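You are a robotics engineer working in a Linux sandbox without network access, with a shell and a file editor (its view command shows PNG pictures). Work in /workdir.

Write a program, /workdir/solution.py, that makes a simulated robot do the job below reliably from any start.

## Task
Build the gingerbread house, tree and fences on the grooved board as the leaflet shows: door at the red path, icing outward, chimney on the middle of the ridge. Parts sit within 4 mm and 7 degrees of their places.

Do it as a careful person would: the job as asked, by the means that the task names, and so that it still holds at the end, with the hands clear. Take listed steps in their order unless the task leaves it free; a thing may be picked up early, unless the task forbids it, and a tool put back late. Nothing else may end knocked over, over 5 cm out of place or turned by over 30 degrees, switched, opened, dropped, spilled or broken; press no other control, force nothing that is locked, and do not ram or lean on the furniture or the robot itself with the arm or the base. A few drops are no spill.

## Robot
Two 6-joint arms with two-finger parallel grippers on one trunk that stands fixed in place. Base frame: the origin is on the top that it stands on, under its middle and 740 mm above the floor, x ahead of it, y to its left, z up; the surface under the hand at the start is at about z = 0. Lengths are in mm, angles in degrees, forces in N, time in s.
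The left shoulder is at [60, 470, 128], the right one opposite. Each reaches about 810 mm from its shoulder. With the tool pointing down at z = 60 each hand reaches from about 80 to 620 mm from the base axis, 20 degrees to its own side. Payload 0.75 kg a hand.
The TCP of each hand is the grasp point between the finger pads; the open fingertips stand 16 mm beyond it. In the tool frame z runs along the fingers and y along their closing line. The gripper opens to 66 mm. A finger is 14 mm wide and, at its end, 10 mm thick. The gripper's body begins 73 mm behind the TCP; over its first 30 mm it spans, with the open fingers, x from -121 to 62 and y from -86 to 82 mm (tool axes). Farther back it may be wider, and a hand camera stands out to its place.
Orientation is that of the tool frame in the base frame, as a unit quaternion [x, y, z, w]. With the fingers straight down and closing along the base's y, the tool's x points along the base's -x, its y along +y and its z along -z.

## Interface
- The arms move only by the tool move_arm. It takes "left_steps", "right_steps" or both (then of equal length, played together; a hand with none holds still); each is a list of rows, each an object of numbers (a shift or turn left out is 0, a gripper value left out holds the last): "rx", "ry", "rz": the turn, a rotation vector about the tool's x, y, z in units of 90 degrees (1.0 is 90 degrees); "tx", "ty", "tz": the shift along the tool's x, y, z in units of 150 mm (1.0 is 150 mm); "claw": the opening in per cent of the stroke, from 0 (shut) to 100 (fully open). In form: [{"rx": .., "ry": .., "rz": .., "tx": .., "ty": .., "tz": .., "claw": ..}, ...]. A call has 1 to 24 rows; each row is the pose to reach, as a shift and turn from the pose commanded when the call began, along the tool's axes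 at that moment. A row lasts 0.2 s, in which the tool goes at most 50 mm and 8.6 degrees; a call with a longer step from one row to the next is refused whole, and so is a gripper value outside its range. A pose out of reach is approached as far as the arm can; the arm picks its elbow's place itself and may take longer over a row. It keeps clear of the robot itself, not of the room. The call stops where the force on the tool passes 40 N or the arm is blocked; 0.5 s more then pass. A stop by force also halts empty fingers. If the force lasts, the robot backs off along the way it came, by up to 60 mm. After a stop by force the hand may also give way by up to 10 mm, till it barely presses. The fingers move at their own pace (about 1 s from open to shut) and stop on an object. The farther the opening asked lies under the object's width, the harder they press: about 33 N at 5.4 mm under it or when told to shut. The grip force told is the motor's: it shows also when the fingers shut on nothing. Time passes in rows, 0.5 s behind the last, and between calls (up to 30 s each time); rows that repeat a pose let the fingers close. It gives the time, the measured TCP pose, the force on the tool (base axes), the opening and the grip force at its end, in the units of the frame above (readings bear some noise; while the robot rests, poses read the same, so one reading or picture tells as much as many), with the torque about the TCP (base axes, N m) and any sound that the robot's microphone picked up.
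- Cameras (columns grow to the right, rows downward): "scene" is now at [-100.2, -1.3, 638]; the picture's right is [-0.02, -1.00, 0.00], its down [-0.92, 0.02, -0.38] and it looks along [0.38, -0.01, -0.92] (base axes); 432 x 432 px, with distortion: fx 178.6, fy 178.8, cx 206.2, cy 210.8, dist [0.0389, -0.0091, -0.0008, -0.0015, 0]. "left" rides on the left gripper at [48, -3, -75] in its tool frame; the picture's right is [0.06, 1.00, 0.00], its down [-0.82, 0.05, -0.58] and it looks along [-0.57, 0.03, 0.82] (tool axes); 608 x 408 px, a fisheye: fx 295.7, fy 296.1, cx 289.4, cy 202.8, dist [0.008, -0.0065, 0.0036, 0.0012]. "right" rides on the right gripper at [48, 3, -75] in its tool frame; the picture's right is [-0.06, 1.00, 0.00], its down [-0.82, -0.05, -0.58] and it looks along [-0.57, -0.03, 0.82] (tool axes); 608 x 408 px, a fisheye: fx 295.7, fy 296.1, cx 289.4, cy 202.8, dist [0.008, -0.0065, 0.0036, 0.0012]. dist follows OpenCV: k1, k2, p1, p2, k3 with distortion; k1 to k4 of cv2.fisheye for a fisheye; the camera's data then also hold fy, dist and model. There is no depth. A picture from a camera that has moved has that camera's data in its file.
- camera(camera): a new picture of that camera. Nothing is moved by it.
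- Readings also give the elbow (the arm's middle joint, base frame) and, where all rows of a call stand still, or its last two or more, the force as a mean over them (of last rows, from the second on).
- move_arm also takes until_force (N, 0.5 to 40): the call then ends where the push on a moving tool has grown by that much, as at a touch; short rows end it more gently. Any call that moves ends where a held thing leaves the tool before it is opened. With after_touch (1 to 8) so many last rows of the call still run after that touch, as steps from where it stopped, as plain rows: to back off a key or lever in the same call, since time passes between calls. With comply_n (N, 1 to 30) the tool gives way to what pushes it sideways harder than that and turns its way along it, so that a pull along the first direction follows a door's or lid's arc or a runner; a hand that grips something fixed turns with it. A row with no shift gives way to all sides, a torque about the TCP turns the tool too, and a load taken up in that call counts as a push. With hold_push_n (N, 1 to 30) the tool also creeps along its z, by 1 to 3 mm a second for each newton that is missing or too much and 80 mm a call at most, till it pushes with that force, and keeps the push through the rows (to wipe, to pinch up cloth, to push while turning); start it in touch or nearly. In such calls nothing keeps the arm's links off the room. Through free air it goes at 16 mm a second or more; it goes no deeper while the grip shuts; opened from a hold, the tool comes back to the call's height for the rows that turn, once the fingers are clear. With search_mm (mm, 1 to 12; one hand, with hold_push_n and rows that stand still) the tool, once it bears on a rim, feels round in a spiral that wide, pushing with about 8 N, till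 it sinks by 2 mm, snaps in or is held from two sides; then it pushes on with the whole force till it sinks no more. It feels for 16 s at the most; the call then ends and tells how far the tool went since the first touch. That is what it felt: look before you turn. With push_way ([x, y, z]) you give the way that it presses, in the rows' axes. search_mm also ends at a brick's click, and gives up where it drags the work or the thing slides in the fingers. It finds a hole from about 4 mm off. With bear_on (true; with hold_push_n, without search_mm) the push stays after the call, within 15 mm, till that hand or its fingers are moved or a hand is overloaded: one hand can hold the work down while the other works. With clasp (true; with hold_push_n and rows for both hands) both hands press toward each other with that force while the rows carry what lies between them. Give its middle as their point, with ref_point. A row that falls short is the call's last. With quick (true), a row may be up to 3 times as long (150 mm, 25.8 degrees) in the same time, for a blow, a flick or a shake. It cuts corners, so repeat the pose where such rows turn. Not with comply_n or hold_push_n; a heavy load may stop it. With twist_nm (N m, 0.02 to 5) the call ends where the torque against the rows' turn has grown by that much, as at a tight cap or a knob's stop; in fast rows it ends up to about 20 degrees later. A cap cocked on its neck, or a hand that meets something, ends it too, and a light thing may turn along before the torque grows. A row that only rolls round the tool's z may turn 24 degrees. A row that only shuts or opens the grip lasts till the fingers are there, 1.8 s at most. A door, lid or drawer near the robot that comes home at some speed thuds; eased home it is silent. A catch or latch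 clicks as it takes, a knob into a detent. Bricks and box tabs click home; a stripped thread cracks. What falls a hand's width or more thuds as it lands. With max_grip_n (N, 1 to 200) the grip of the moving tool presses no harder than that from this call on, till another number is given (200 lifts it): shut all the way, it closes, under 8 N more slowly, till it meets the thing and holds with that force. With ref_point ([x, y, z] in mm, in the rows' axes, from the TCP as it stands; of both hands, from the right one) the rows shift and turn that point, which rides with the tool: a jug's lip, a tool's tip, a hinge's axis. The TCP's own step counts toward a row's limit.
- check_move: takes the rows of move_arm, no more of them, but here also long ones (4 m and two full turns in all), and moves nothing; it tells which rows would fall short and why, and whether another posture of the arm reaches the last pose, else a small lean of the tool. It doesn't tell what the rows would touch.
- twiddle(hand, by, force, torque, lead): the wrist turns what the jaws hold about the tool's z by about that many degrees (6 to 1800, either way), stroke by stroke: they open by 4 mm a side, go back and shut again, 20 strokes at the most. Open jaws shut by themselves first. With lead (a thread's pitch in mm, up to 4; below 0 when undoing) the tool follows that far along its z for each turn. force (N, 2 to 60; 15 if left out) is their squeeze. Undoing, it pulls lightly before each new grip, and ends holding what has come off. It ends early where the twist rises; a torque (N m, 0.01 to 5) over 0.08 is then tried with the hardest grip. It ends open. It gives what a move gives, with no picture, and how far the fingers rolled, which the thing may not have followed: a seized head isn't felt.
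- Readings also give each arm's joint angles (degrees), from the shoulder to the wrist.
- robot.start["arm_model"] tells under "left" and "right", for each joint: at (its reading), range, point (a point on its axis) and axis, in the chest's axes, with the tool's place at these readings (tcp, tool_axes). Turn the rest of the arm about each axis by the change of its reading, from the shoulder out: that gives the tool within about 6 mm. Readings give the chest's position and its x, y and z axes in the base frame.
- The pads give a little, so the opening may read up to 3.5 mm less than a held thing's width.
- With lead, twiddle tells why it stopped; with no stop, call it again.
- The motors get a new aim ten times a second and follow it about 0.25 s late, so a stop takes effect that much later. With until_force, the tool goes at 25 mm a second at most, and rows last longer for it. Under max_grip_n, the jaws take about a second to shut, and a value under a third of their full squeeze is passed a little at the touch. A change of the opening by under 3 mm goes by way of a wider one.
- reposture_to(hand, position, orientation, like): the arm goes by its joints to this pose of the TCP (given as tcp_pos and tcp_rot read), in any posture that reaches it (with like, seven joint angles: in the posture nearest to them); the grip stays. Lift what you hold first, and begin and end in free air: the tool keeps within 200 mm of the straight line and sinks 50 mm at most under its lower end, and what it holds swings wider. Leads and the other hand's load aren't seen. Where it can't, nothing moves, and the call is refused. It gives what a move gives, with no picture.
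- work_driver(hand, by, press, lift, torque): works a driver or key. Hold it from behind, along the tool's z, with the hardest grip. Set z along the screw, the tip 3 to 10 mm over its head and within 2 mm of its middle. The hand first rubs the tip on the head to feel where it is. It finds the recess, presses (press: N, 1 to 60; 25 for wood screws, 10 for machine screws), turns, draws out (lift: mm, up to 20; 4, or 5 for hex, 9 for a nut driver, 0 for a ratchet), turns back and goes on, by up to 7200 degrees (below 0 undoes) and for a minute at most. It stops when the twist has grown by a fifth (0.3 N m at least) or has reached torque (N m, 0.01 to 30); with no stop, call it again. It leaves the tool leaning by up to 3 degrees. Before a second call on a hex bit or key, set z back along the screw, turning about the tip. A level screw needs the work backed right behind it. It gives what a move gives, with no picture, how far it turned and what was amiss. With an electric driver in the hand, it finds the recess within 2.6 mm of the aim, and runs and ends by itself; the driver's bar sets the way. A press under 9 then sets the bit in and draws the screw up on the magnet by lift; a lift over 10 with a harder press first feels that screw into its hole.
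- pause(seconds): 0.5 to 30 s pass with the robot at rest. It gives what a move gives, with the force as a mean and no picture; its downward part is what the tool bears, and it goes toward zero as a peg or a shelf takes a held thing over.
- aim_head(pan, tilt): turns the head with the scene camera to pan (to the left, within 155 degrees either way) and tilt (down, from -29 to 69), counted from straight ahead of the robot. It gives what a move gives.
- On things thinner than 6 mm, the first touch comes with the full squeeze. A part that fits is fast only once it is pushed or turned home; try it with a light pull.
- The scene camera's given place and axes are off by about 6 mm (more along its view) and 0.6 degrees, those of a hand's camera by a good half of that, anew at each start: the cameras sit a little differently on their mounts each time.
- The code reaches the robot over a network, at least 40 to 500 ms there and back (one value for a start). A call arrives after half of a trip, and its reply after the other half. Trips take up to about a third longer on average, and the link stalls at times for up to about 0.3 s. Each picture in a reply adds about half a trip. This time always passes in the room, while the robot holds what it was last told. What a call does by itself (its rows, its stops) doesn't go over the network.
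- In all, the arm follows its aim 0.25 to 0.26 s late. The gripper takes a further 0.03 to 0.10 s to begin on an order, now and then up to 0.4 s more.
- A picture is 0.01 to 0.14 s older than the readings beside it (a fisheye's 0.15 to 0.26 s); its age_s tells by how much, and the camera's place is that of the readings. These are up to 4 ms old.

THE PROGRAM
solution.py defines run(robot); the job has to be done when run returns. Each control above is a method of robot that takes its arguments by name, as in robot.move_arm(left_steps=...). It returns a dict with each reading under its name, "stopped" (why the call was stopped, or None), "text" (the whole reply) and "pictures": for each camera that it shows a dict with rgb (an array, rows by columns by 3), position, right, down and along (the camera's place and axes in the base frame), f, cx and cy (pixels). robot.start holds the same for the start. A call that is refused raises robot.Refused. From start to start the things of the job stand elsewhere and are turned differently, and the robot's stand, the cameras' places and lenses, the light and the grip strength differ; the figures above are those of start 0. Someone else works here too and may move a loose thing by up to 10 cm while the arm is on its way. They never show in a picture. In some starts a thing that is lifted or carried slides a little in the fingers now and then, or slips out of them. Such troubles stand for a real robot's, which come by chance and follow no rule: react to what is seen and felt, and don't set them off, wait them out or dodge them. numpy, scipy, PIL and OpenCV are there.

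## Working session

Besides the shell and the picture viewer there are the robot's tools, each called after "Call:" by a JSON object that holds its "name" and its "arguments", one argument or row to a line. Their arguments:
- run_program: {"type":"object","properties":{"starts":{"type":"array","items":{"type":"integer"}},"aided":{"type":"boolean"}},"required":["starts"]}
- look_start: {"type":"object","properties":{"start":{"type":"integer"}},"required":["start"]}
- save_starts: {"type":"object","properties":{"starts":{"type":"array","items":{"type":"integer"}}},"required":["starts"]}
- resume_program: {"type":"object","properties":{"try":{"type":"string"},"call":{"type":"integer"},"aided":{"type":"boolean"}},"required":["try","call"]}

Start 0 reads:
t: 0.0
left_tcp_pos: [406.0, 368.6, 215.5]
left_tcp_rot: [0.001, 1.0, 0.003, -0.006]
left_ft_force: [-0.1, -0.4, -0.7]
left_torque: [-0.01, 0.04, 0.03]
left_gripper_width: 66.1
left_grip_force: 0.1
left_joint angles: [16.4, 0.8, 0.0, 91.5, -0.1, 88.5, 16.2]
left_elbow: [122.6, 449.3, 426.1]
right_tcp_pos: [285.8, -40.9, 213.4]
right_tcp_rot: [-0.003, 1.0, -0.008, -0.004]
right_ft_force: [-0.7, -0.3, 0.1]
right_torque: [0.0, 0.03, -0.01]
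right_gripper_width: 66.1
right_grip_force: 0.1
right_joint angles: [62.2, 27.7, 0.0, 53.2, 0.1, 100.1, 62.0]
right_elbow: [148.9, -303.6, 367.9]
chest position: [0.0, 0.0, 128.0]
chest axes: [[1.0, 0.0004, 0.0], [-0.0004, 1.0, 0.0], [0.0, 0.0, 1.0]]
head pan, tilt: [-1.2, 67.5]
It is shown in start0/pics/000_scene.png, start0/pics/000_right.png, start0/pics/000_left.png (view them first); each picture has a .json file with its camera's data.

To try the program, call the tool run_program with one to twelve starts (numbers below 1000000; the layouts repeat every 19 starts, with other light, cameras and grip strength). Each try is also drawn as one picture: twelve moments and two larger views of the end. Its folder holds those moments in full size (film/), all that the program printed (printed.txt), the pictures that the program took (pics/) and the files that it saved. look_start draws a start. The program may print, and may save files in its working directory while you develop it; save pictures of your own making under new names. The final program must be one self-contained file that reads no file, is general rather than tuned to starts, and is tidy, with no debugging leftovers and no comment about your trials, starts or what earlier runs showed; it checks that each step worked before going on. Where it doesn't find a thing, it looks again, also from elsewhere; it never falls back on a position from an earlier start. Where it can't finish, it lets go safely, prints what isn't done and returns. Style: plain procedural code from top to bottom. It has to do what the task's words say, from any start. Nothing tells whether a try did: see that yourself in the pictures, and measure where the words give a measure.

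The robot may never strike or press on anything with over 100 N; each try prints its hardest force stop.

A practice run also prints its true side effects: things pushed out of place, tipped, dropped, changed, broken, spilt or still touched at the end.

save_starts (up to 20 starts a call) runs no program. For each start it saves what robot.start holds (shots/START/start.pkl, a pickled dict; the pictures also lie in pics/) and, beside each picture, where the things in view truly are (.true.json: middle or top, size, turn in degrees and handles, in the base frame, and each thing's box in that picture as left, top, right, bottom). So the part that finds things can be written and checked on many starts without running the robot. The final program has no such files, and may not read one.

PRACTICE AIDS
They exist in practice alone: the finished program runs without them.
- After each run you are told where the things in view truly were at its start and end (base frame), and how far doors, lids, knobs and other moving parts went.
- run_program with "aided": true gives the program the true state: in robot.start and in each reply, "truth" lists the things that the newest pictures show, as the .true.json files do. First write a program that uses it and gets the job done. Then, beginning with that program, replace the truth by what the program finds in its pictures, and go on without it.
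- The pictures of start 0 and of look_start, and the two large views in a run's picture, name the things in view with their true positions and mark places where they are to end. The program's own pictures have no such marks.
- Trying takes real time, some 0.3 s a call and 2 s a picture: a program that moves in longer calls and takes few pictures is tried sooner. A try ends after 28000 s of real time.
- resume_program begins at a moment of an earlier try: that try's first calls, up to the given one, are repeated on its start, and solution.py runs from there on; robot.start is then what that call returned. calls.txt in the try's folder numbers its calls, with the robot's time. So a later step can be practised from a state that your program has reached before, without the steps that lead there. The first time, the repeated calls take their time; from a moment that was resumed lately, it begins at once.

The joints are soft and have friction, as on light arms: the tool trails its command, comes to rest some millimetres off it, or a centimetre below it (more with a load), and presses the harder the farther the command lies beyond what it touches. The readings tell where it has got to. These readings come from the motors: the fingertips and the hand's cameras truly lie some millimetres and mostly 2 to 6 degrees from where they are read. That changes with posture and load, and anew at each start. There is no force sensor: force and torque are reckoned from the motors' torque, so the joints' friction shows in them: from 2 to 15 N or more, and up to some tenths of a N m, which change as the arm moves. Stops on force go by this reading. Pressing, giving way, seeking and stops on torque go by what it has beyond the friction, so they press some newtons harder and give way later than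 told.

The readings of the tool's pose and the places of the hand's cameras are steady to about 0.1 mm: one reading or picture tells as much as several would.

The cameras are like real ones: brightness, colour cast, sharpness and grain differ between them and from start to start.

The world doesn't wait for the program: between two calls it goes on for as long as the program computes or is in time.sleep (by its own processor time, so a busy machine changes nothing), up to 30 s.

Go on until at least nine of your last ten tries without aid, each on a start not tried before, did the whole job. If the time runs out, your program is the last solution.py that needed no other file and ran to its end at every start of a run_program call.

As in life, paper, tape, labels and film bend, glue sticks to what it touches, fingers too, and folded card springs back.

```bash
cd /workdir; ls -laR . | head -60; for f in start0/pics/*.json; do echo $f; cat $f; echo; done; nproc; free -g; python3 -c "import cv2, scipy, numpy; print(cv2.__version__, scipy.__version__, numpy.__version__)"; python3 --version
```

```text
.:
total 16
drwxr-xr-x  4 agent agent 4096 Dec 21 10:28 .
drwxr-xr-x 22 root  root  4096 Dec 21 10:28 ..
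drwxr-xr-x  2 agent agent 4096 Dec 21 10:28 pics
drwxr-xr-x  3 agent agent 4096 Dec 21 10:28 start0

./pics:
total 8
drwxr-xr-x 2 agent agent 4096 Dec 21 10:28 .
drwxr-xr-x 4 agent agent 4096 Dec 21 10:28 ..

./start0:
total 12
drwxr-xr-x 3 agent agent 4096 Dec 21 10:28 .
drwxr-xr-x 4 agent agent 4096 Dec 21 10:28 ..
drwxr-xr-x 2 agent agent 4096 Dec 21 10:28 pics

./start0/pics:
total 844
drwxr-xr-x 2 agent agent   4096 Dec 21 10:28 .
drwxr-xr-x 3 agent agent   4096 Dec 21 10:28 ..
-rw-r--r-- 1 agent agent    270 Jan  1  1970 000_left.json
-rw-r--r-- 1 agent agent 272392 Jan  1  1970 000_left.png
-rw-r--r-- 1 agent agent    271 Jan  1  1970 000_right.json
-rw-r--r-- 1 agent agent 324059 Jan  1  1970 000_right.png
-rw-r--r-- 1 agent agent    276 Jan  1  1970 000_scene.json
-rw-r--r-- 1 agent agent 241080 Jan  1  1970 000_scene.png
start0/pics/000_left.json
{"position": [358.9, 366.2, 291.1], "right": [-0.0584, 0.9983, 0.0055], "down": [0.8236, 0.0451, 0.5654], "along": [0.5642, 0.0375, -0.8248], "f": 295.7, "cx": 289.4, "cy": 202.8, "fy": 296.1, "dist": [0.008, -0.0065, 0.0036, 0.0012], "model": "fisheye", "age_s": 0.177}
start0/pics/000_right.json
{"position": [238.7, -36.4, 288.7], "right": [0.0547, 0.9984, -0.0164], "down": [0.8215, -0.0357, 0.5692], "along": [0.5676, -0.0446, -0.822], "f": 295.7, "cx": 289.4, "cy": 202.8, "fy": 296.1, "dist": [0.008, -0.0065, 0.0036, 0.0012], "model": "fisheye", "age_s": 0.185}
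start0/pics/000_scene.json
{"position": [-100.2, -1.3, 638.0], "right": [-0.0212, -0.9998, 0.0], "down": [-0.9236, 0.0196, -0.3829], "along": [0.3828, -0.0081, -0.9238], "f": 178.6, "cx": 206.2, "cy": 210.8, "fy": 178.8, "dist": [0.0389, -0.0091, -0.0008, -0.0015, 0], "model": "radial", "age_s": 0.029}
2
               total        used        free      shared  buff/cache   available
Mem:               3           0           3           0           0           3
Swap:              0           0           0
4.12.0 1.16.1 2.3.5
Python 3.13.15
```

View /workdir/start0/pics/000_scene.png

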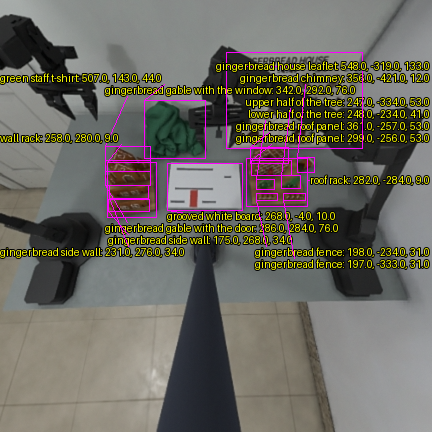

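View /workdir/start0/pics/000_right.png

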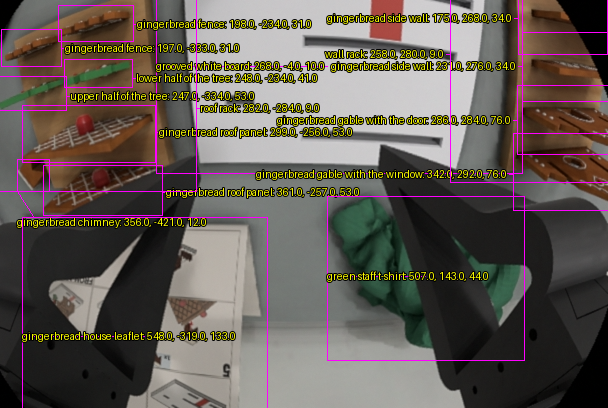

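View /workdir/start0/pics/000_left.png

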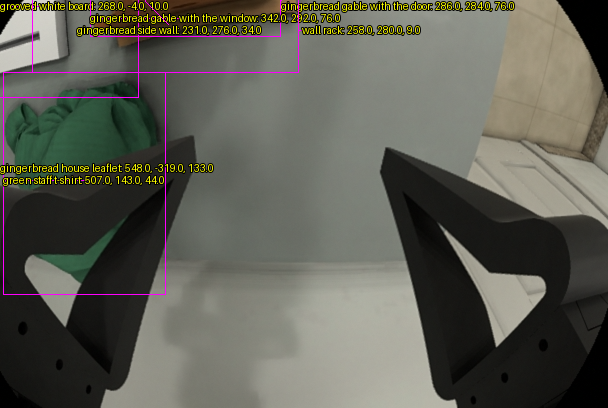

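Call:
{"name": "save_starts", "arguments": {
  "starts": [0,1,2,3,4,5,6,7,8,9,10,11,12,13,14,15,16,17,18]
}}

```text
shots/0: start.pkl, pics/000_scene.true.json, pics/000_right.true.json, pics/000_left.true.json
shots/1: start.pkl, pics/000_scene.true.json, pics/000_right.true.json, pics/000_left.true.json
shots/2: start.pkl, pics/000_scene.true.json, pics/000_right.true.json, pics/000_left.true.json
shots/3: start.pkl, pics/000_scene.true.json, pics/000_right.true.json, pics/000_left.true.json
shots/4: start.pkl, pics/000_scene.true.json, pics/000_right.true.json, pics/000_left.true.json
shots/5: start.pkl, pics/000_scene.true.json, pics/000_right.true.json, pics/000_left.true.json
shots/6: start.pkl, pics/000_scene.true.json, pics/000_right.true.json, pics/000_left.true.json
shots/7: start.pkl, pics/000_scene.true.json, pics/000_right.true.json, pics/000_left.true.json
shots/8: start.pkl, pics/000_scene.true.json, pics/000_right.true.json, pics/000_left.true.json
shots/9: start.pkl, pics/000_scene.true.json, pics/000_right.true.json, pics/000_left.true.json
shots/10: start.pkl, pics/000_scene.true.json, pics/000_right.true.json, pics/000_left.true.json
shots/11: start.pkl, pics/000_scene.true.json, pics/000_right.true.json, pics/000_left.true.json
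shots/12: start.pkl, pics/000_scene.true.json, pics/000_right.true.json, pics/000_left.true.json
shots/13: start.pkl, pics/000_scene.true.json, pics/000_right.true.json, pics/000_left.true.json
shots/14: start.pkl, pics/000_scene.true.json, pics/000_right.true.json, pics/000_left.true.json
shots/15: start.pkl, pics/000_scene.true.json, pics/000_right.true.json, pics/000_left.true.json
shots/16: start.pkl, pics/000_scene.true.json, pics/000_right.true.json, pics/000_left.true.json
shots/17: start.pkl, pics/000_scene.true.json, pics/000_right.true.json, pics/000_left.true.json
shots/18: start.pkl, pics/000_scene.true.json, pics/000_right.true.json, pics/000_left.true.json
```

```bash
cd /workdir; ls -R shots/0; cat shots/0/pics/000_scene.true.json; echo; python3 -c "
import pickle,pprint
d=pickle.load(open('shots/0/start.pkl','rb'))
for k,v in d.items():
    if k=='pictures':
        for c,p in v.items():
            print(c,{kk:(vv if kk!='rgb' else vv.shape) for kk,vv in p.items()})
    else: print(k,':',v)
"
```

```text
shots/0:
pics
start.pkl

shots/0/pics:
000_left.json
000_left.png
000_left.true.json
000_right.json
000_right.png
000_right.true.json
000_scene.json
000_scene.png
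000_scene.true.json
{"time_s": 0.0, "things": [{"name": "grooved white board", "centre": [268.0, -4.0, 10.0], "size": [280.0, 200.0, 20.0], "yaw": -92.0, "tilt": 0, "foot_top_z": [0.0, 20.0], "box": [167, 163, 242, 210]}, {"name": "gingerbread gable with the door", "centre": [286.0, 284.0, 76.0], "size": [144.0, 7.0, 139.0], "yaw": -82.0, "tilt": 0, "foot_top_z": [6.0, 145.0], "box": [105, 160, 150, 185]}, {"name": "gingerbread gable with the window", "centre": [342.0, 292.0, 76.0], "size": [144.0, 7.0, 139.0], "yaw": -82.0, "tilt": 0, "foot_top_z": [6.0, 145.0], "box": [105, 146, 150, 171]}, {"name": "gingerbread side wall", "centre": [175.0, 268.0, 34.0], "size": [125.0, 7.0, 56.0], "yaw": -82.0, "tilt": 0, "foot_top_z": [6.0, 62.0], "box": [108, 199, 149, 211]}, {"name": "gingerbread roof panel", "centre": [299.0, -256.0, 53.0], "size": [124.0, 93.0, 25.0], "yaw": -90.0, "tilt": 90, "foot_top_z": [6.0, 99.0], "box": [251, 160, 291, 175]}, {"name": "gingerbread fence", "centre": [198.0, -234.0, 31.0], "size": [68.0, 7.0, 49.0], "yaw": -90.0, "tilt": 0, "foot_top_z": [6.0, 55.0], "box": [256, 193, 277, 200]}, {"name": "gingerbread side wall", "centre": [231.0, 276.0, 34.0], "size": [125.0, 7.0, 56.0], "yaw": -82.0, "tilt": 0, "foot_top_z": [6.0, 62.0], "box": [109, 185, 148, 198]}, {"name": "gingerbread roof panel", "centre": [361.0, -257.0, 53.0], "size": [124.0, 93.0, 25.0], "yaw": -90.0, "tilt": 90, "foot_top_z": [6.0, 99.0], "box": [250, 147, 288, 163]}, {"name": "gingerbread fence", "centre": [197.0, -333.0, 31.0], "size": [68.0, 7.0, 49.0], "yaw": -90.0, "tilt": 0, "foot_top_z": [6.0, 55.0], "box": [283, 193, 305, 200]}, {"name": "lower half of the tree", "centre": [248.0, -234.0, 41.0], "size": [64.0, 7.0, 70.0], "yaw": -90.0, "tilt": 0, "foot_top_z": [6.0, 76.0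], "box": [256, 179, 274, 189]}, {"name": "upper half of the tree", "centre": [247.0, -334.0, 53.0], "size": [64.0, 7.0, 86.0], "yaw": -90.0, "tilt": 0, "foot_top_z": [10.0, 96.0], "box": [281, 175, 300, 188]}, {"name": "gingerbread chimney", "centre": [356.0, -421.0, 12.0], "size": [39.0, 24.0, 53.0], "yaw": -152.0, "tilt": 89, "foot_top_z": [-1.0, 24.0], "box": [297, 157, 314, 172]}, {"name": "wall rack", "centre": [258.0, 280.0, 9.0], "size": [170.0, 210.0, 18.0], "yaw": -82.0, "tilt": 0, "foot_top_z": [0.0, 18.0], "box": [107, 162, 156, 217]}, {"name": "green staff t-shirt", "centre": [507.0, 143.0, 44.0], "corners": [[416.0, 214.0, 3.0], [442.0, -5.0, 7.0], [591.0, 42.0, 2.0], [570.0, 218.0, 61.0]], "top_z": 144.0, "box": [144, 100, 205, 158]}, {"name": "roof rack", "centre": [282.0, -284.0, 9.0], "size": [200.0, 210.0, 18.0], "yaw": -90.0, "tilt": 0, "foot_top_z": [0.0, 18.0], "box": [246, 158, 307, 206]}, {"name": "gingerbread house leaflet", "centre": [548.0, -319.0, 133.0], "size": [420.0, 193.0, 265.0], "yaw": -91.0, "tilt": 0, "foot_top_z": [0.0, 265.0], "box": [226, 52, 362, 148]}]}
stopped : None
text : t: 0.0
left_tcp_pos: [406.0, 368.6, 215.5]
left_tcp_rot: [0.001, 1.0, 0.003, -0.006]
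left_ft_force: [-0.1, -0.4, -0.7]
left_torque: [-0.01, 0.04, 0.03]
left_gripper_width: 66.1
left_grip_force: 0.1
left_joint angles: [16.4, 0.8, 0.0, 91.5, -0.1, 88.5, 16.2]
left_elbow: [122.6, 449.3, 426.1]
right_tcp_pos: [285.8, -40.9, 213.4]
right_tcp_rot: [-0.003, 1.0, -0.008, -0.004]
right_ft_force: [-0.7, -0.3, 0.1]
right_torque: [0.0, 0.03, -0.01]
right_gripper_width: 66.1
right_grip_force: 0.1
right_joint angles: [62.2, 27.7, 0.0, 53.2, 0.1, 100.1, 62.0]
right_elbow: [148.9, -303.6, 367.9]
chest position: [0.0, 0.0, 128.0]
chest axes: [[1.0, 0.0004, 0.0], [-0.0004, 1.0, 0.0], [0.0, 0.0, 1.0]]
head pan, tilt: [-1.2, 67.5]
t : 0.0
left_tcp_pos : [406.0, 368.6, 215.5]
left_tcp_rot : [0.001, 1.0, 0.003, -0.006]
left_ft_force : [-0.1, -0.4, -0.7]
left_torque : [-0.01, 0.04, 0.03]
left_gripper_width : 66.1
left_grip_force : 0.1
left_joint angles : [16.4, 0.8, 0.0, 91.5, -0.1, 88.5, 16.2]
left_elbow : [122.6, 449.3, 426.1]
right_tcp_pos : [285.8, -40.9, 213.4]
right_tcp_rot : [-0.003, 1.0, -0.008, -0.004]
right_ft_force : [-0.7, -0.3, 0.1]
right_torque : [0.0, 0.03, -0.01]
right_gripper_width : 66.1
right_grip_force : 0.1
right_joint angles : [62.2, 27.7, 0.0, 53.2, 0.1, 100.1, 62.0]
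right_elbow : [148.9, -303.6, 367.9]
chest position : [0.0, 0.0, 128.0]
chest axes : [[1.0, 0.0004, 0.0], [-0.0004, 1.0, 0.0], [0.0, 0.0, 1.0]]
head pan, tilt : [-1.2, 67.5]
scene {'position': array([-100.2,   -1.3,  638. ]), 'right': array([-0.0212, -0.9998,  0.    ]), 'down': array([-0.9236,  0.0196, -0.3829]), 'along': array([ 0.3828, -0.0081, -0.9238]), 'f': 178.6, 'cx': 206.2, 'cy': 210.8, 'fy': 178.8, 'dist': array([ 0.0389, -0.0091, -0.0008, -0.0015,  0.    ]), 'model': 'radial', 'age_s': 0.029, 'rgb': (432, 432, 3)}
right {'position': array([238.7, -36.4, 288.7]), 'right': array([ 0.0547,  0.9984, -0.0164]), 'down': array([ 0.8215, -0.0357,  0.5692]), 'along': array([ 0.5676, -0.0446, -0.822 ]), 'f': 295.7, 'cx': 289.4, 'cy': 202.8, 'fy': 296.1, 'dist': array([ 0.008 , -0.0065,  0.0036,  0.0012]), 'model': 'fisheye', 'age_s': 0.185, 'rgb': (408, 608, 3)}
left {'position': array([358.9, 366.2, 291.1]), 'right': array([-0.0584,  0.9983,  0.0055]), 'down': array([0.8236, 0.0451, 0.5654]), 'along': array([ 0.5642,  0.0375, -0.8248]), 'f': 295.7, 'cx': 289.4, 'cy': 202.8, 'fy': 296.1, 'dist': array([ 0.008 , -0.0065,  0.0036,  0.0012]), 'model': 'fisheye', 'age_s': 0.177, 'rgb': (408, 608, 3)}
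arm_model : {'left': {'at': [16.37, 0.77, 0.0, 91.5, -0.1, 88.51, 16.21], 'range': [[-175.0, 175.0], [-104.0, 70.0], [0.0, 0.0], [2.0, 178.0], [-175.0, 175.0], [-105.0, 126.0], [-175.0, 175.0]], 'point': [[60.0, 470.0, -48.0], [60.0, 470.0, 0.0], [60.0, 470.0, 0.0], [121.0, 452.1, 299.2], [312.8, 395.7, 291.2], [408.6, 367.6, 287.3], [407.3, 368.1, 182.5]], 'axis': [[0.0, 0.0, -1.0], [0.2819, 0.9594, 0.0], [0.0, 0.0, 0.0], [0.2819, 0.9594, 0.0], [-0.9587, 0.2817, 0.0398], [0.282, 0.9594, 0.0017], [0.0128, -0.0056, 0.9999]], 'slides': [False, False, False, False, False, False, False], 'tcp': [406.1, 368.7, 87.5], 'tool_axes': [[-0.9999, 0.002, 0.012], [0.0021, 1.0, 0.0055], [-0.012, 0.0056, -0.9999]]}, 'right': {'at': [62.23, 27.69, 0.0, 53.23, 0.06, 100.09, 61.96], 'range': [[-175.0, 175.0], [-104.0, 70.0], [0.0, 0.0], [2.0, 178.0], [-175.0, 175.0], [-105.0, 126.0], [-175.0, 175.0]], 'point': [[60.0, -470.0, -48.0], [60.0, -470.0, 0.0], [60.0, -470.0, 0.0], [149.5, -300.0, 238.0], [241.5, -125.2, 269.6], [287.5, -37.9, 285.4], [286.6, -39.4, 180.6]], 'axis': [[0.0, 0.0, 1.0], [-0.8849, 0.4659, 0.0], [0.0, 0.0, 0.0], [-0.8849, 0.4659, 0.0], [0.46, 0.8738, 0.1578], [-0.8849, 0.4657, 0.0011], [-0.0091, -0.0151, -0.9998]], 'slides': [False, False, False, False, False, False, False], 'tcp': [285.8, -40.9, 85.6], 'tool_axes': [[-1.0, -0.0041, 0.0084], [-0.0042, 0.9999, -0.015], [-0.0083, -0.0151, -0.9999]]}}
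```

```bash
cd /workdir; python3 -c "
import json,pickle
for s in range(19):
    d=json.load(open(f'shots/{s}/pics/000_scene.true.json'))
    st=pickle.load(open(f'shots/{s}/start.pkl','rb'))
    print('== start',s, st['left_tcp_pos'], st['right_tcp_pos'], st['head pan, tilt'], st['pictures']['scene']['position'], st['chest position'])
    for t in sorted(d['things'],key=lambda t:t['name']):
        print('  ',t['name'].replace('gingerbread ',''),t.get('centre'),t.get('size') if s<2 or 'gingerbread' not in t['name'] and 'rack' not in t['name'] and 'tree' not in t['name'] and 'board' not in t['name'] else '',t.get('yaw'),t.get('tilt'))
" | head -120
```

```text
== start 0 [406.0, 368.6, 215.5] [285.8, -40.9, 213.4] [-1.2, 67.5] [-100.2   -1.3  638. ] [0.0, 0.0, 128.0]
   chimney [356.0, -421.0, 12.0] [39.0, 24.0, 53.0] -152.0 89
   fence [198.0, -234.0, 31.0] [68.0, 7.0, 49.0] -90.0 0
   fence [197.0, -333.0, 31.0] [68.0, 7.0, 49.0] -90.0 0
   gable with the door [286.0, 284.0, 76.0] [144.0, 7.0, 139.0] -82.0 0
   gable with the window [342.0, 292.0, 76.0] [144.0, 7.0, 139.0] -82.0 0
   house leaflet [548.0, -319.0, 133.0] [420.0, 193.0, 265.0] -91.0 0
   roof panel [299.0, -256.0, 53.0] [124.0, 93.0, 25.0] -90.0 90
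   roof panel [361.0, -257.0, 53.0] [124.0, 93.0, 25.0] -90.0 90
   side wall [175.0, 268.0, 34.0] [125.0, 7.0, 56.0] -82.0 0
   side wall [231.0, 276.0, 34.0] [125.0, 7.0, 56.0] -82.0 0
   green staff t-shirt [507.0, 143.0, 44.0] None None None
   grooved white board [268.0, -4.0, 10.0] [280.0, 200.0, 20.0] -92.0 0
   lower half of the tree [248.0, -234.0, 41.0] [64.0, 7.0, 70.0] -90.0 0
   roof rack [282.0, -284.0, 9.0] [200.0, 210.0, 18.0] -90.0 0
   upper half of the tree [247.0, -334.0, 53.0] [64.0, 7.0, 86.0] -90.0 0
   wall rack [258.0, 280.0, 9.0] [170.0, 210.0, 18.0] -82.0 0
== start 1 [352.6, 223.4, 245.1] [335.8, -107.7, 215.1] [-7.1, 60.5] [-91.6  -8.6 645.9] [-0.0, -0.0, 127.9]
   chimney [405.0, -470.0, 19.0] [39.0, 24.0, 53.0] 60.0 89
   fence [241.0, -289.0, 31.0] [68.0, 7.0, 49.0] -84.0 0
   fence [252.0, -388.0, 31.0] [68.0, 7.0, 49.0] -84.0 0
   gable with the door [334.0, 230.0, 76.0] [144.0, 7.0, 139.0] -94.0 0
   gable with the window [390.0, 226.0, 76.0] [144.0, 7.0, 139.0] -94.0 0
   house leaflet [591.0, -312.0, 133.0] [420.0, 193.0, 265.0] -92.0 0
   roof panel [344.0, -299.0, 53.0] [124.0, 93.0, 25.0] -84.0 90
   roof panel [406.0, -293.0, 53.0] [124.0, 93.0, 25.0] -84.0 90
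   side wall [223.0, 238.0, 34.0] [125.0, 7.0, 56.0] -94.0 0
   side wall [279.0, 234.0, 34.0] [125.0, 7.0, 56.0] -94.0 0
   green staff t-shirt [557.0, 93.0, 44.0] None None None
   grooved white board [282.0, -43.0, 10.0] [280.0, 200.0, 20.0] -170.0 0
   lower half of the tree [291.0, -283.0, 41.0] [64.0, 7.0, 70.0] -84.0 0
   roof rack [330.0, -329.0, 9.0] [200.0, 210.0, 18.0] -84.0 0
   upper half of the tree [302.0, -383.0, 53.0] [64.0, 7.0, 86.0] -84.0 0
   wall rack [306.0, 232.0, 9.0] [170.0, 210.0, 18.0] -94.0 0
== start 2 [329.1, 257.8, 280.9] [341.7, -87.1, 214.9] [-2.3, 58.0] [-87.8  -2.9 648.6] [0.0, -0.2, 127.9]
   chimney [480.0, -434.0, 27.0]  137.0 0
   fence [286.0, -240.0, 31.0]  -90.0 0
   fence [286.0, -340.0, 31.0]  -90.0 0
   gable with the door [388.0, 277.0, 76.0]  -81.0 0
   gable with the window [443.0, 286.0, 76.0]  -81.0 0
   house leaflet [638.0, -260.0, 133.0]  -93.0 0
   roof panel [387.0, -262.0, 53.0]  -90.0 90
   roof panel [449.0, -262.0, 53.0]  -90.0 90
   side wall [277.0, 259.0, 34.0]  -81.0 0
   side wall [333.0, 268.0, 34.0]  -81.0 0
   green staff t-shirt [607.0, 143.0, 44.0] None None None
   grooved white board [305.0, -3.0, 10.0]  32.0 0
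   lower half of the tree [336.0, -240.0, 41.0]  -90.0 0
   roof rack [370.0, -290.0, 9.0]  -90.0 0
   upper half of the tree [336.0, -340.0, 53.0]  -90.0 0
   wall rack [360.0, 272.0, 9.0]  -81.0 0
== start 3 [363.9, 204.1, 215.0] [324.1, -138.1, 214.5] [-4.6, 55.3] [-85.1  -6.  652.5] [-0.3, 0.0, 128.0]
   chimney [366.0, -477.0, 27.0]  -90.0 0
   fence [236.0, -290.0, 31.0]  -90.0 0
   fence [236.0, -390.0, 31.0]  -90.0 0
   gable with the door [343.0, 262.0, 76.0]  -78.0 0
   gable with the window [398.0, 274.0, 76.0]  -78.0 0
   house leaflet [582.0, -337.0, 133.0]  -92.0 0
   roof panel [337.0, -312.0, 53.0]  -90.0 90
   roof panel [399.0, -312.0, 53.0]  -90.0 90
   side wall [234.0, 238.0, 34.0]  -78.0 0
   side wall [288.0, 250.0, 34.0]  -78.0 0
   green staff t-shirt [557.0, 93.0, 44.0] None None None
   grooved white board [295.0, -67.0, 10.0]  -97.0 0
   lower half of the tree [286.0, -290.0, 41.0]  -90.0 0
   roof rack [320.0, -340.0, 9.0]  -90.0 0
   upper half of the tree [286.0, -390.0, 53.0]  -90.0 0
   wall rack [316.0, 256.0, 9.0]  -78.0 0
== start 4 [394.2, 341.9, 267.6] [286.1, -37.0, 237.2] [-3.0, 68.8] [-102.    -3.1  636.7] [0.1, -0.0, 128.0]
   chimney [342.0, -460.0, 19.0]  -59.0 89
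   fence [192.0, -269.0, 31.0]  -94.0 0
   fence [185.0, -369.0, 31.0]  -94.0 0
   gable with the door [288.0, 278.0, 76.0]  -90.0 0
   gable with the window [344.0, 277.0, 76.0]  -90.0 0
   house leaflet [539.0, -293.0, 133.0]  -85.0 0
   roof panel [291.0, -298.0, 53.0]  -94.0 90
   roof panel [353.0, -302.0, 53.0]  -94.0 90
   side wall [176.0, 278.0, 34.0]  -90.0 0
   side wall [232.0, 278.0, 34.0]  -90.0 0
   green staff t-shirt [507.0, 143.0, 44.0] None None None
   grooved white board [242.0, 6.0, 10.0]  -98.0 0
   lower half of the tree [242.0, -273.0, 41.0]  -94.0 0
   roof rack [272.0, -325.0, 9.0]  -94.0 0
   upper half of the tree [235.0, -372.0, 53.0]  -94.0 0
   wall rack [260.0, 278.0, 9.0]  -90.0 0
== start 5 [378.4, 175.0, 214.6] [328.2, -130.1, 214.4] [-7.7, 67.3] [-100.5   -8.1  638.3] [-0.1, -0.1, 128.0]
   chimney [465.0, -349.0, 27.0]  74.0 0
   fence [237.0, -309.0, 31.0]  -90.0 0
   fence [237.0, -409.0, 31.0]  -90.0 0
   gable with the door [343.0, 227.0, 76.0]  -82.0 0
   gable with the window [398.0, 235.0, 76.0]  -82.0 0
   house leaflet [605.0, -325.0, 133.0]  -90.0 0
   roof panel [338.0, -331.0, 53.0]  -90.0 90
   roof panel [400.0, -332.0, 53.0]  -90.0 90
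   side wall [232.0, 211.0, 34.0]  -82.0 0
   side wall [287.0, 219.0, 34.0]  -82.0 0
   green staff t-shirt [557.0, 93.0, 44.0] None None None
   grooved white board [296.0, -49.0, 10.0]  -94.0 0
   lower half of the tree [287.0, -309.0, 41.0]  -90.0 0
   roof rack [321.0, -359.0, 9.0]  -90.0 0
   upper half of the tree [287.0, -409.0, 53.0]  -90.0 0
   wall rack [315.0, 223.0, 9.0]  -82.0 0
== start 6 [360.7, 209.0, 216.4] [319.4, -150.8, 267.5] [-4.2, 56.8] [-86.8  -5.5 650.5] [-0.1, -0.1, 128.0]
   chimney [405.0, -462.0, 27.0]  -158.0 0
   fence [244.0, -260.0, 31.0]  -91.0 0
   fence [242.0, -360.0, 31.0]  -91.0 0
   gable with the door [343.0, 217.0, 76.0]  -78.0 0
   gable with the window [397.0, 228.0, 76.0]  -78.0 0
   house leaflet [583.0, -274.0, 133.0]  -90.0 0
   roof panel [345.0, -285.0, 53.0]  -91.0 90
   roof panel [407.0, -286.0, 53.0]  -91.0 90
   side wall [233.0, 193.0, 34.0]  -78.0 0
   side wall [288.0, 205.0, 34.0]  -78.0 0
   green staff t-shirt [557.0, 93.0, 44.0] None None None
   grooved white board [302.0, -41.0, 10.0]  -173.0 0
   lower half of the tree [294.0, -262.0, 41.0]  -91.0 0
   roof rack [327.0, -312.0, 9.0]  -91.0 0
   upper half of the tree [292.0, -361.0, 53.0]  -91.0 0
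   wall rack [315.0, 211.0, 9.0]  -78.0 0
== start 7 [312.4, 165.4, 252.6] [280.5, -69.2, 247.7] [-3.1, 57.6] [-87.6  -3.9 649.5] [-0.0, 0.1, 127.9]Traceback (most recent call last):
  File "<string>", line 6, in <module>
    print('== start',s, st['left_tcp_pos'], st['right_tcp_pos'], st['head pan, tilt'], st['pictures']['scene']['position'], st['chest position'])
    ~~~~~^^^^^^^^^^^^^^^^^^^^^^^^^^^^^^^^^^^^^^^^^^^^^^^^^^^^^^^^^^^^^^^^^^^^^^^^^^^^^^^^^^^^^^^^^^^^^^^^^^^^^^^^^^^^^^^^^^^^^^^^^^^^^^^^^^^^^^^^
BrokenPipeError: [Errno 32] Broken pipe
```

```bash
cd /workdir; python3 -c "
import cv2,numpy as np
ims=[cv2.imread(f'shots/{s}/pics/000_scene.png')[30:270,56:376] for s in range(19)]
ims.append(ims[0]*0)
m=np.vstack([np.hstack(ims[i*5:i*5+5]) for i in range(4)])
cv2.imwrite('/tmp/m.png',m)
"
```

```text
(no output)
```

View /tmp/m.png

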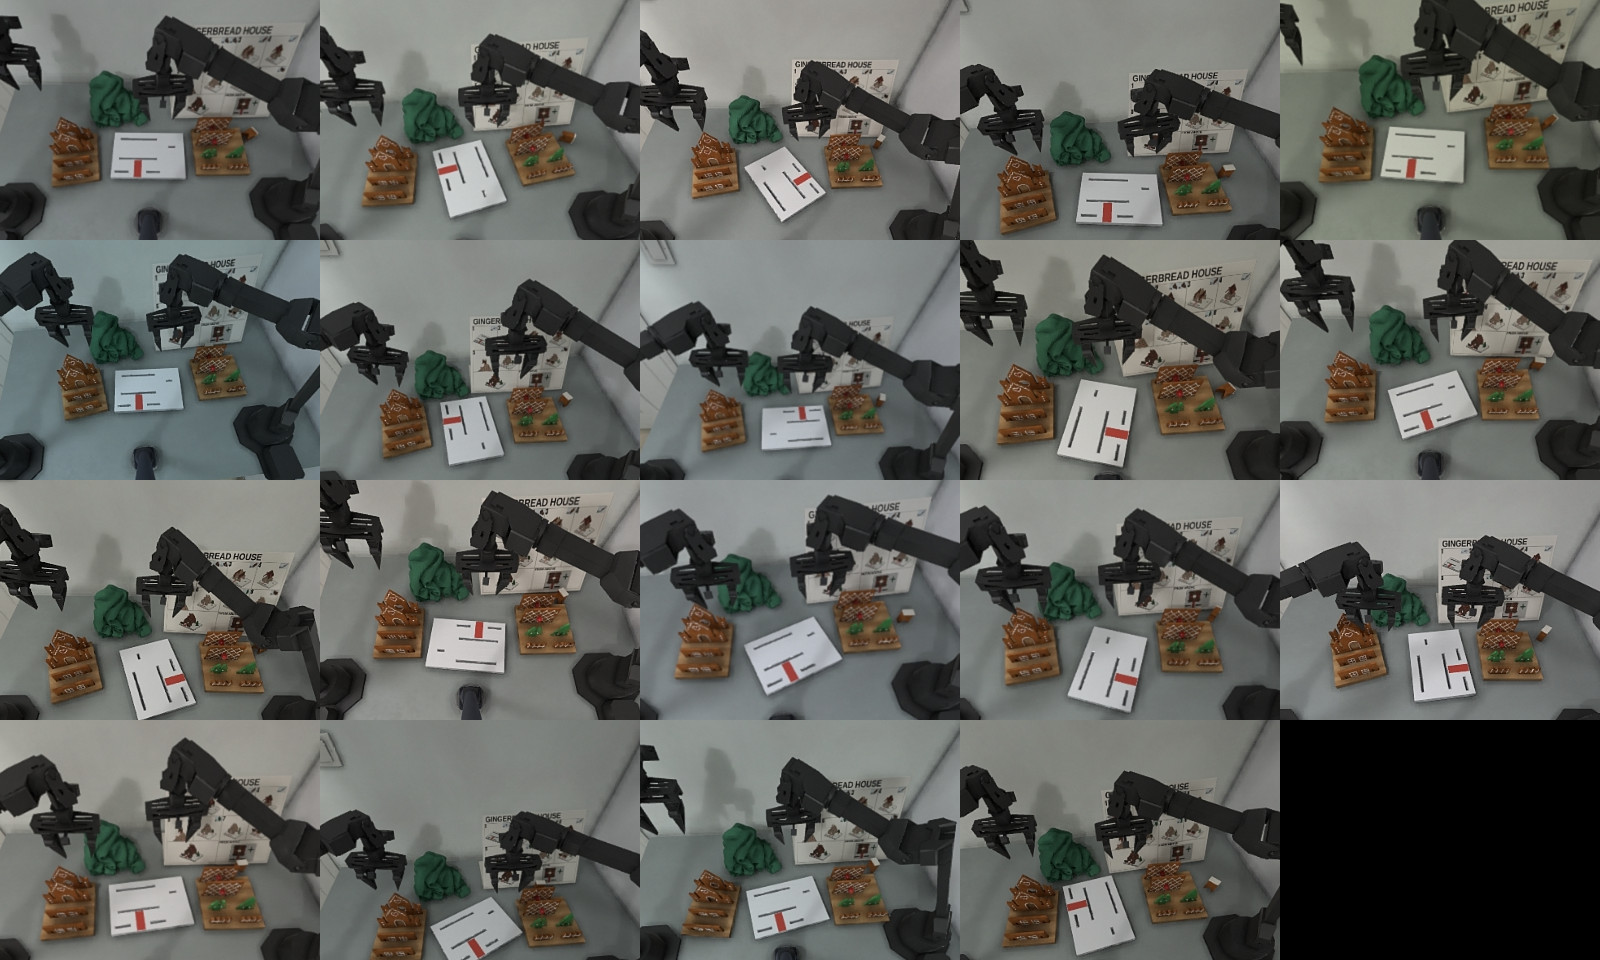

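```bash
cd /workdir; python3 -c "
import json,pickle
for s in range(19):
    d=json.load(open(f'shots/{s}/pics/000_scene.true.json'))
    T={t['name']:t for t in d['things']}
    o=f'{s:2d} '
    for n in ['grooved white board','wall rack','roof rack','gingerbread chimney','gingerbread house leaflet','green staff t-shirt']:
        t=T.get(n)
        o+=' | '+(' '.join('%d'%v for v in t['centre'])+' y%s t%s'%(t.get('yaw'),t.get('tilt')) if t else 'none')
    print(o, len(d['things']))
"
python3 -c "
import cv2,numpy as np
ims=[cv2.imread(f'/workdir/shots/{s}/pics/000_right.png') for s in [0,1,2,3,4,5]]
m=np.vstack([np.hstack(ims[i*3:i*3+3]) for i in range(2)])
cv2.imwrite('/tmp/m.png',m)
"
```

```text
 0  | 268 -4 10 y-92.0 t0 | 258 280 9 y-82.0 t0 | 282 -284 9 y-90.0 t0 | 356 -421 12 y-152.0 t89 | 548 -319 133 y-91.0 t0 | 507 143 44 yNone tNone 16
 1  | 282 -43 10 y-170.0 t0 | 306 232 9 y-94.0 t0 | 330 -329 9 y-84.0 t0 | 405 -470 19 y60.0 t89 | 591 -312 133 y-92.0 t0 | 557 93 44 yNone tNone 16
 2  | 305 -3 10 y32.0 t0 | 360 272 9 y-81.0 t0 | 370 -290 9 y-90.0 t0 | 480 -434 27 y137.0 t0 | 638 -260 133 y-93.0 t0 | 607 143 44 yNone tNone 16
 3  | 295 -67 10 y-97.0 t0 | 316 256 9 y-78.0 t0 | 320 -340 9 y-90.0 t0 | 366 -477 27 y-90.0 t0 | 582 -337 133 y-92.0 t0 | 557 93 44 yNone tNone 16
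 4  | 242 6 10 y-98.0 t0 | 260 278 9 y-90.0 t0 | 272 -325 9 y-94.0 t0 | 342 -460 19 y-59.0 t89 | 539 -293 133 y-85.0 t0 | 507 143 44 yNone tNone 16
 5  | 296 -49 10 y-94.0 t0 | 315 223 9 y-82.0 t0 | 321 -359 9 y-90.0 t0 | 465 -349 27 y74.0 t0 | 605 -325 133 y-90.0 t0 | 557 93 44 yNone tNone 16
 6  | 302 -41 10 y-173.0 t0 | 315 211 9 y-78.0 t0 | 327 -312 9 y-91.0 t0 | 405 -462 27 y-158.0 t0 | 583 -274 133 y-90.0 t0 | 557 93 44 yNone tNone 16
 7  | 277 -52 10 y91.0 t0 | 303 259 9 y-79.0 t0 | 333 -328 9 y-89.0 t0 | 388 -463 27 y-21.0 t0 | 581 -294 133 y-86.0 t0 | 557 93 44 yNone tNone 16
 8  | 224 16 10 y-14.0 t0 | 266 254 9 y-86.0 t0 | 271 -276 9 y-88.0 t0 | 315 -425 12 y25.0 t89 | 522 -272 133 y-83.0 t0 | 507 143 44 yNone tNone 16
 9  | 232 -8 10 y-71.0 t0 | 267 289 9 y-86.0 t0 | 270 -290 9 y-90.0 t0 | 393 -426 27 y76.0 t0 | 549 -302 133 y-92.0 t0 | 507 143 44 yNone tNone 16
10  | 235 -15 10 y17.0 t0 | 258 284 9 y-71.0 t0 | 279 -295 9 y-91.0 t0 | 363 -438 12 y24.0 t89 | 528 -270 133 y-94.0 t0 | 507 143 44 yNone tNone 16
11  | 207 8 10 y84.0 t0 | 266 263 9 y-90.0 t0 | 270 -290 9 y-90.0 t0 | 406 -375 27 y25.0 t0 | 544 -262 133 y-89.0 t0 | 507 143 44 yNone tNone 16
12  | 253 -63 10 y-71.0 t0 | 309 233 9 y-96.0 t0 | 330 -346 9 y-93.0 t0 | 339 -497 27 y-97.0 t0 | 568 -363 133 y-90.0 t0 | 557 93 44 yNone tNone 16
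13  | 253 -26 10 y-18.0 t0 | 317 246 9 y-80.0 t0 | 325 -305 9 y-93.0 t0 | 458 -438 19 y138.0 t89 | 585 -275 133 y-87.0 t0 | 557 143 44 yNone tNone 16
14  | 334 -37 10 y8.0 t0 | 361 259 9 y-72.0 t0 | 370 -290 9 y-90.0 t0 | 457 -444 27 y-43.0 t0 | 639 -247 133 y-88.0 t0 | 607 143 44 yNone tNone 16
15  | 271 -13 10 y-84.0 t0 | 262 267 9 y-86.0 t0 | 271 -298 9 y-91.0 t0 | 418 -375 27 y-85.0 t0 | 549 -293 133 y-91.0 t0 | 507 143 44 yNone tNone 16
16  | 297 -57 10 y-64.0 t0 | 309 221 9 y-92.0 t0 | 320 -340 9 y-90.0 t0 | 483 -355 27 y-95.0 t0 | 605 -325 133 y-90.0 t0 | 557 93 44 yNone tNone 16
17  | 207 -13 10 y-79.0 t0 | 212 267 9 y-98.0 t0 | 220 -290 9 y-90.0 t0 | 363 -395 27 y-168.0 t0 | 505 -275 133 y-90.0 t0 | 457 143 44 yNone tNone 16
18  | 248 -14 10 y-172.0 t0 | 263 213 9 y-94.0 t0 | 273 -312 9 y-92.0 t0 | 288 -472 27 y39.0 t0 | 524 -297 133 y-89.0 t0 | 507 93 44 yNone tNone 16
```

View /tmp/m.png

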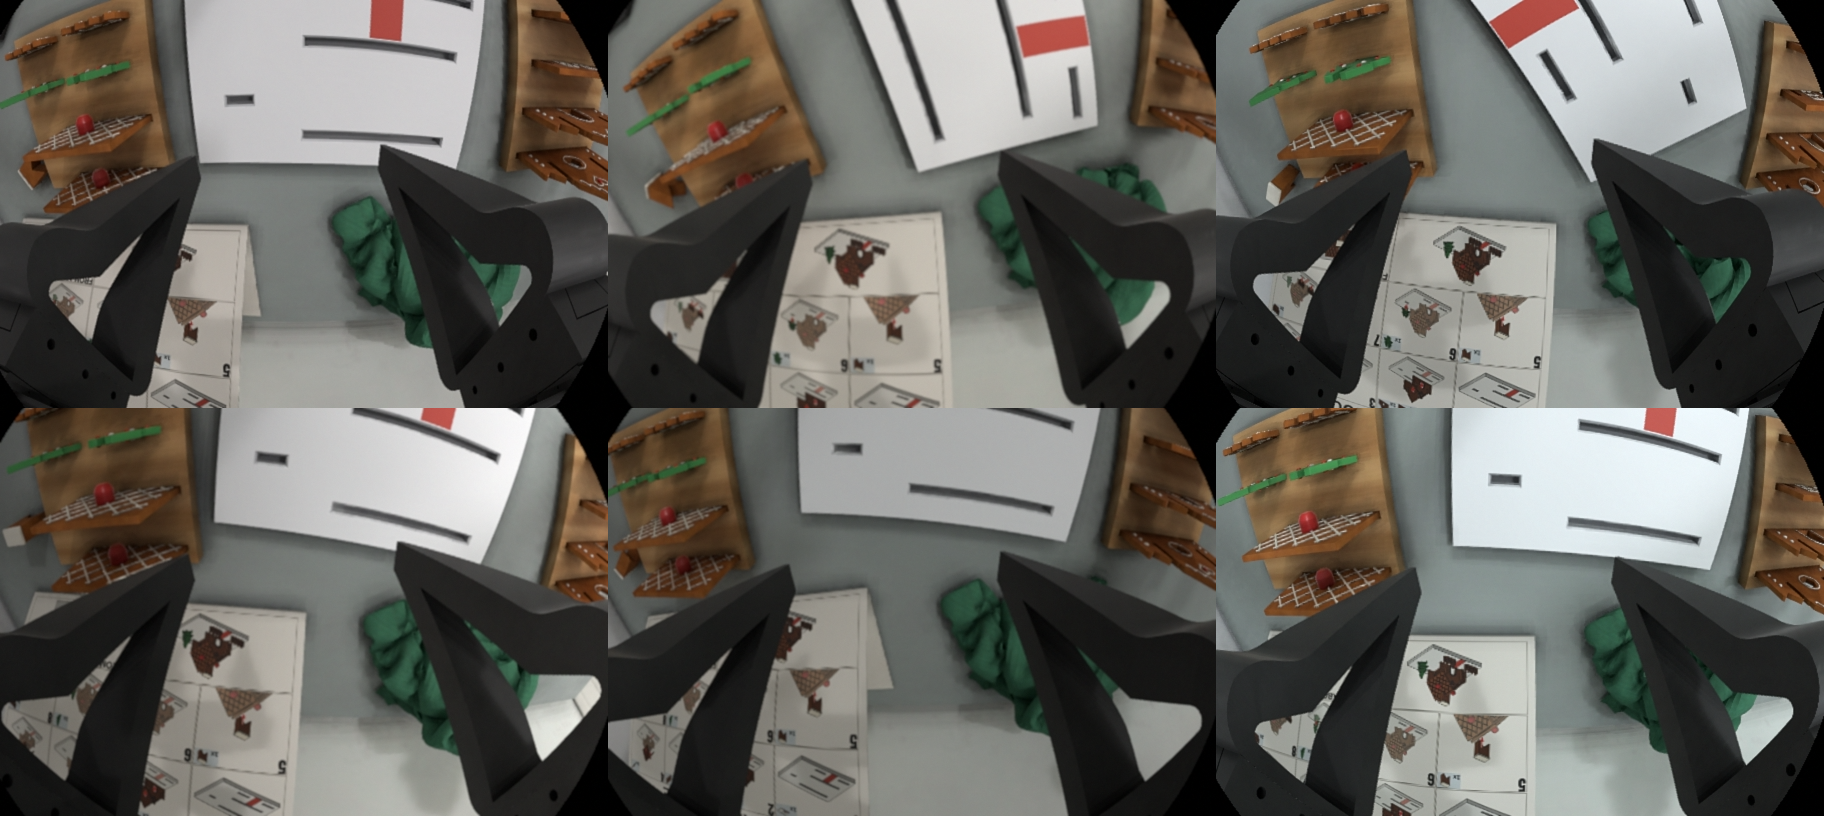

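```bash
mkdir -p /workdir/dev; cd /workdir; cat > dev/base0.py <<'EOF'
import numpy as np, cv2, pickle, time
from scipy.spatial.transform import Rotation as Rot
DOWN = np.array([[-1.,0,0],[0,1,0],[0,0,-1]])
S = {}
def rz(a): return Rot.from_euler('z',a,degrees=True).as_matrix()
def ry(a): return Rot.from_euler('y',a,degrees=True).as_matrix()
def rx(a): return Rot.from_euler('x',a,degrees=True).as_matrix()
def meas(r,h): return np.array(r[h+'_tcp_pos'],float), Rot.from_quat(r[h+'_tcp_rot']).as_matrix()
def init(robot):
    S['robot']=robot; S['last']=robot.start; S['n']=0; S['log']=[]
    for h in ('left','right'): S[h]=meas(robot.start,h)
def goto(h,p,R,claw=None,step=35,ang=7,hold=1,**kw):
    p=np.array(p,float)
    while True:
        p0,R0=S[h]
        d=R0.T@(p-p0); rv=Rot.from_matrix(R0.T@R).as_rotvec(degrees=True)
        n=max(1,int(np.ceil(max(np.linalg.norm(d)/step,np.linalg.norm(rv)/ang))))
        m=min(n,24-hold)
        rows=[]
        for i in list(range(1,m+1))+[m]*hold:
            f=i/n
            row=dict(zip(('tx','ty','tz','rx','ry','rz'),map(float,np.r_[d*f/150,rv*f/90])))
            if claw is not None: row['claw']=claw
            rows.append(row)
        r=S['robot'].move_arm(**{h+'_steps':rows},**kw)
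        f=m/n
        S[h]=(p0+R0@d*f,R0@Rot.from_rotvec(rv*f,degrees=True).as_matrix())
        S['last']=r
        if r['stopped']: print('STOP',r['stopped']); return r
        if m==n: break
    pm,Rm=meas(r,h)
    print(h,'cmd',p.round(1),'err',(pm-p).round(1),Rot.from_matrix(Rm@R.T).as_rotvec(degrees=True).round(1),'F',r[h+'_ft_force'],'w',r[h+'_gripper_width'],list(r['pictures']))
    return r
def snap(cam,tag):
    r=S['robot'].camera(camera=cam)
    S['log'].append((tag,cam,r,S['last']))
    return r
def dump():
    pickle.dump(S['log'],open('log.pkl','wb'))
EOF
cat dev/base0.py > solution.py; cat >> solution.py <<'EOF'
def run(robot):
    init(robot)
    r=goto('right',[280,-200,300],DOWN)
    print(r['text']); print(r.keys())
    r=snap('right','a'); print(r['text']); print(r.keys())
    # look at the leaflet
    for y,z in [(-220,280),(-320,280),(-420,280)]:
        goto('right',[380,y,z-40],ry(-35)@DOWN); snap('right','leaf')
    for y in [-420,-320,-220]:
        goto('right',[420,y,235],ry(-35)@DOWN); snap('right','leaf')
    goto('right',[280,-420,330],DOWN)
    snap('scene','s')
    dump()
EOF
```

```text
(no output)
```

Call:
{"name": "run_program", "arguments": {
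  "starts": [0],
  "aided": true
}}

```text
start 0: the program ran to its end; ended at 16 s after 16 calls; force stops 0; side effects: none; picture: runs/002_start0/film.png
truly, at the start (base frame, mm): grooved white board middle [268.0, -4.0, 10.0], turned -92.0 degrees; gingerbread gable with the door middle [286.0, 284.0, 76.0], turned -82.0 degrees; gingerbread gable with the window middle [342.0, 292.0, 76.0], turned -82.0 degrees; gingerbread side wall middle [175.0, 268.0, 34.0], turned -82.0 degrees; gingerbread roof panel middle [299.0, -256.0, 53.0], turned -90.0 degrees; gingerbread fence middle [198.0, -234.0, 31.0], turned -90.0 degrees; gingerbread side wall middle [231.0, 276.0, 34.0], turned -82.0 degrees; gingerbread roof panel middle [361.0, -257.0, 53.0], turned -90.0 degrees; gingerbread fence middle [197.0, -333.0, 31.0], turned -90.0 degrees; lower half of the tree middle [248.0, -234.0, 41.0], turned -90.0 degrees; upper half of the tree middle [247.0, -334.0, 53.0], turned -90.0 degrees; gingerbread chimney middle [356.0, -421.0, 12.0], turned -152.0 degrees; wall rack middle [258.0, 280.0, 9.0], turned -82.0 degrees; green staff t-shirt middle [507.0, 143.0, 44.0]; roof rack middle [282.0, -284.0, 9.0], turned -90.0 degrees; gingerbread house leaflet middle [548.0, -319.0, 133.0], turned -91.0 degrees
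truly, at the end (base frame, mm): grooved white board middle [268.0, -4.0, 10.0], turned -92.0 degrees; gingerbread gable with the door middle [286.0, 284.0, 76.0], turned -82.0 degrees; gingerbread gable with the window middle [342.0, 292.0, 76.0], turned -82.0 degrees; gingerbread side wall middle [175.0, 268.0, 34.0], turned -82.0 degrees; gingerbread roof panel middle [299.0, -256.0, 53.0], turned -90.0 degrees; gingerbread fence middle [198.0, -234.0, 31.0], turned -90.0 degrees; gingerbread side wall middle [231.0, 276.0, 34.0], turned -82.0 degrees; gingerbread roof panel middle [361.0, -257.0, 53.0], turned -90.0 degrees; gingerbread fence middle [197.0, -333.0, 31.0], turned -90.0 degrees; lower half of the tree middle [248.0, -234.0, 41.0], turned -90.0 degrees; upper half of the tree middle [247.0, -334.0, 53.0], turned -90.0 degrees; gingerbread chimney middle [356.0, -421.0, 12.0], turned -152.0 degrees; wall rack middle [258.0, 280.0, 9.0], turned -82.0 degrees; green staff t-shirt middle [507.0, 143.0, 44.0]; roof rack middle [282.0, -284.0, 9.0], turned -90.0 degrees; gingerbread house leaflet middle [548.0, -319.0, 133.0], turned -91.0 degrees
right cmd [ 280. -200.  300.] err [ 1.1  2.  -2.2] [ 0.2  0.  -0.3] F [4.1, 6.1, 2.5] w 66.1 []
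t: 2.0
left_tcp_pos: [406.1, 368.3, 215.5]
left_tcp_rot: [0.001, 1.0, 0.002, -0.006]
left_ft_force: [0.0, 0.1, 0.3]
left_torque: [0.08, 0.04, 0.0]
left_gripper_width: 66.1
left_grip_force: 0.0
left_joint angles: [16.4, 0.8, 0.0, 91.5, 0.0, 88.5, 16.2]
left_elbow: [122.6, 449.3, 426.1]
right_tcp_pos: [281.1, -198.0, 297.8]
right_tcp_rot: [0.003, 1.0, 0.002, 0.0]
right_ft_force: [4.1, 6.1, 2.5]
right_torque: [0.08, -0.13, -0.02]
right_gripper_width: 66.1
right_grip_force: 0.1
right_joint angles: [50.8, -0.2, 0.0, 76.9, 0.2, 103.3, 51.1]
right_elbow: [97.9, -424.2, 428.1]
right joints allow a turn about the tool's z of: [120.0, -220.0]
chest position: [0.0, 0.0, 128.0]
chest axes: [[1.0, 0.0, 0.0], [0.0, 1.0, 0.0], [0.0, 0.0, 1.0]]
head pan, tilt: [-1.2, 67.5]
dict_keys(['stopped', 'text', 't', 'left_tcp_pos', 'left_tcp_rot', 'left_ft_force', 'left_torque', 'left_gripper_width', 'left_grip_force', 'left_joint angles', 'left_elbow', 'right_tcp_pos', 'right_tcp_rot', 'right_ft_force', 'right_torque', 'right_gripper_width', 'right_grip_force', 'right_joint angles', 'right_elbow', "right joints allow a turn about the tool's z of", 'chest position', 'chest axes', 'head pan, tilt', 'truth', 'pictures'])
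taken
dict_keys(['stopped', 'text', 'taken', 'truth', 'pictures'])
right cmd [ 380. -220.  240.] err [-0.2  0.7 -5.1] [0.1 0.4 0. ] F [4.0, 5.5, 2.3] w 66.1 []
right cmd [ 380. -320.  240.] err [-0.5 -1.1 -2.7] [ 0.7  0.3 -0.3] F [3.7, 4.2, 2.3] w 66.1 []
right cmd [ 380. -420.  240.] err [-1.4  0.1 -3.8] [ 1.1  0.4 -0.1] F [4.3, 1.7, 2.5] w 66.1 []
right cmd [ 420. -420.  235.] err [-5.7 -1.3 -5.6] [ 1.1  0.7 -0. ] F [-4.0, -0.3, -2.8] w 66.1 []
right cmd [ 420. -320.  235.] err [-3.1 -3.  -2.4] [0.9 0.3 0.1] F [-3.9, -3.2, -2.6] w 66.1 []
right cmd [ 420. -220.  235.] err [-1.4 -3.7 -0.5] [0.7 0.2 0.1] F [-3.9, -4.9, -2.6] w 66.1 []
right cmd [ 280. -420.  330.] err [-1.3  1.5 -4.4] [ 0.9  0.7 -0.1] F [-1.1, 0.0, -4.6] w 66.1 []
```

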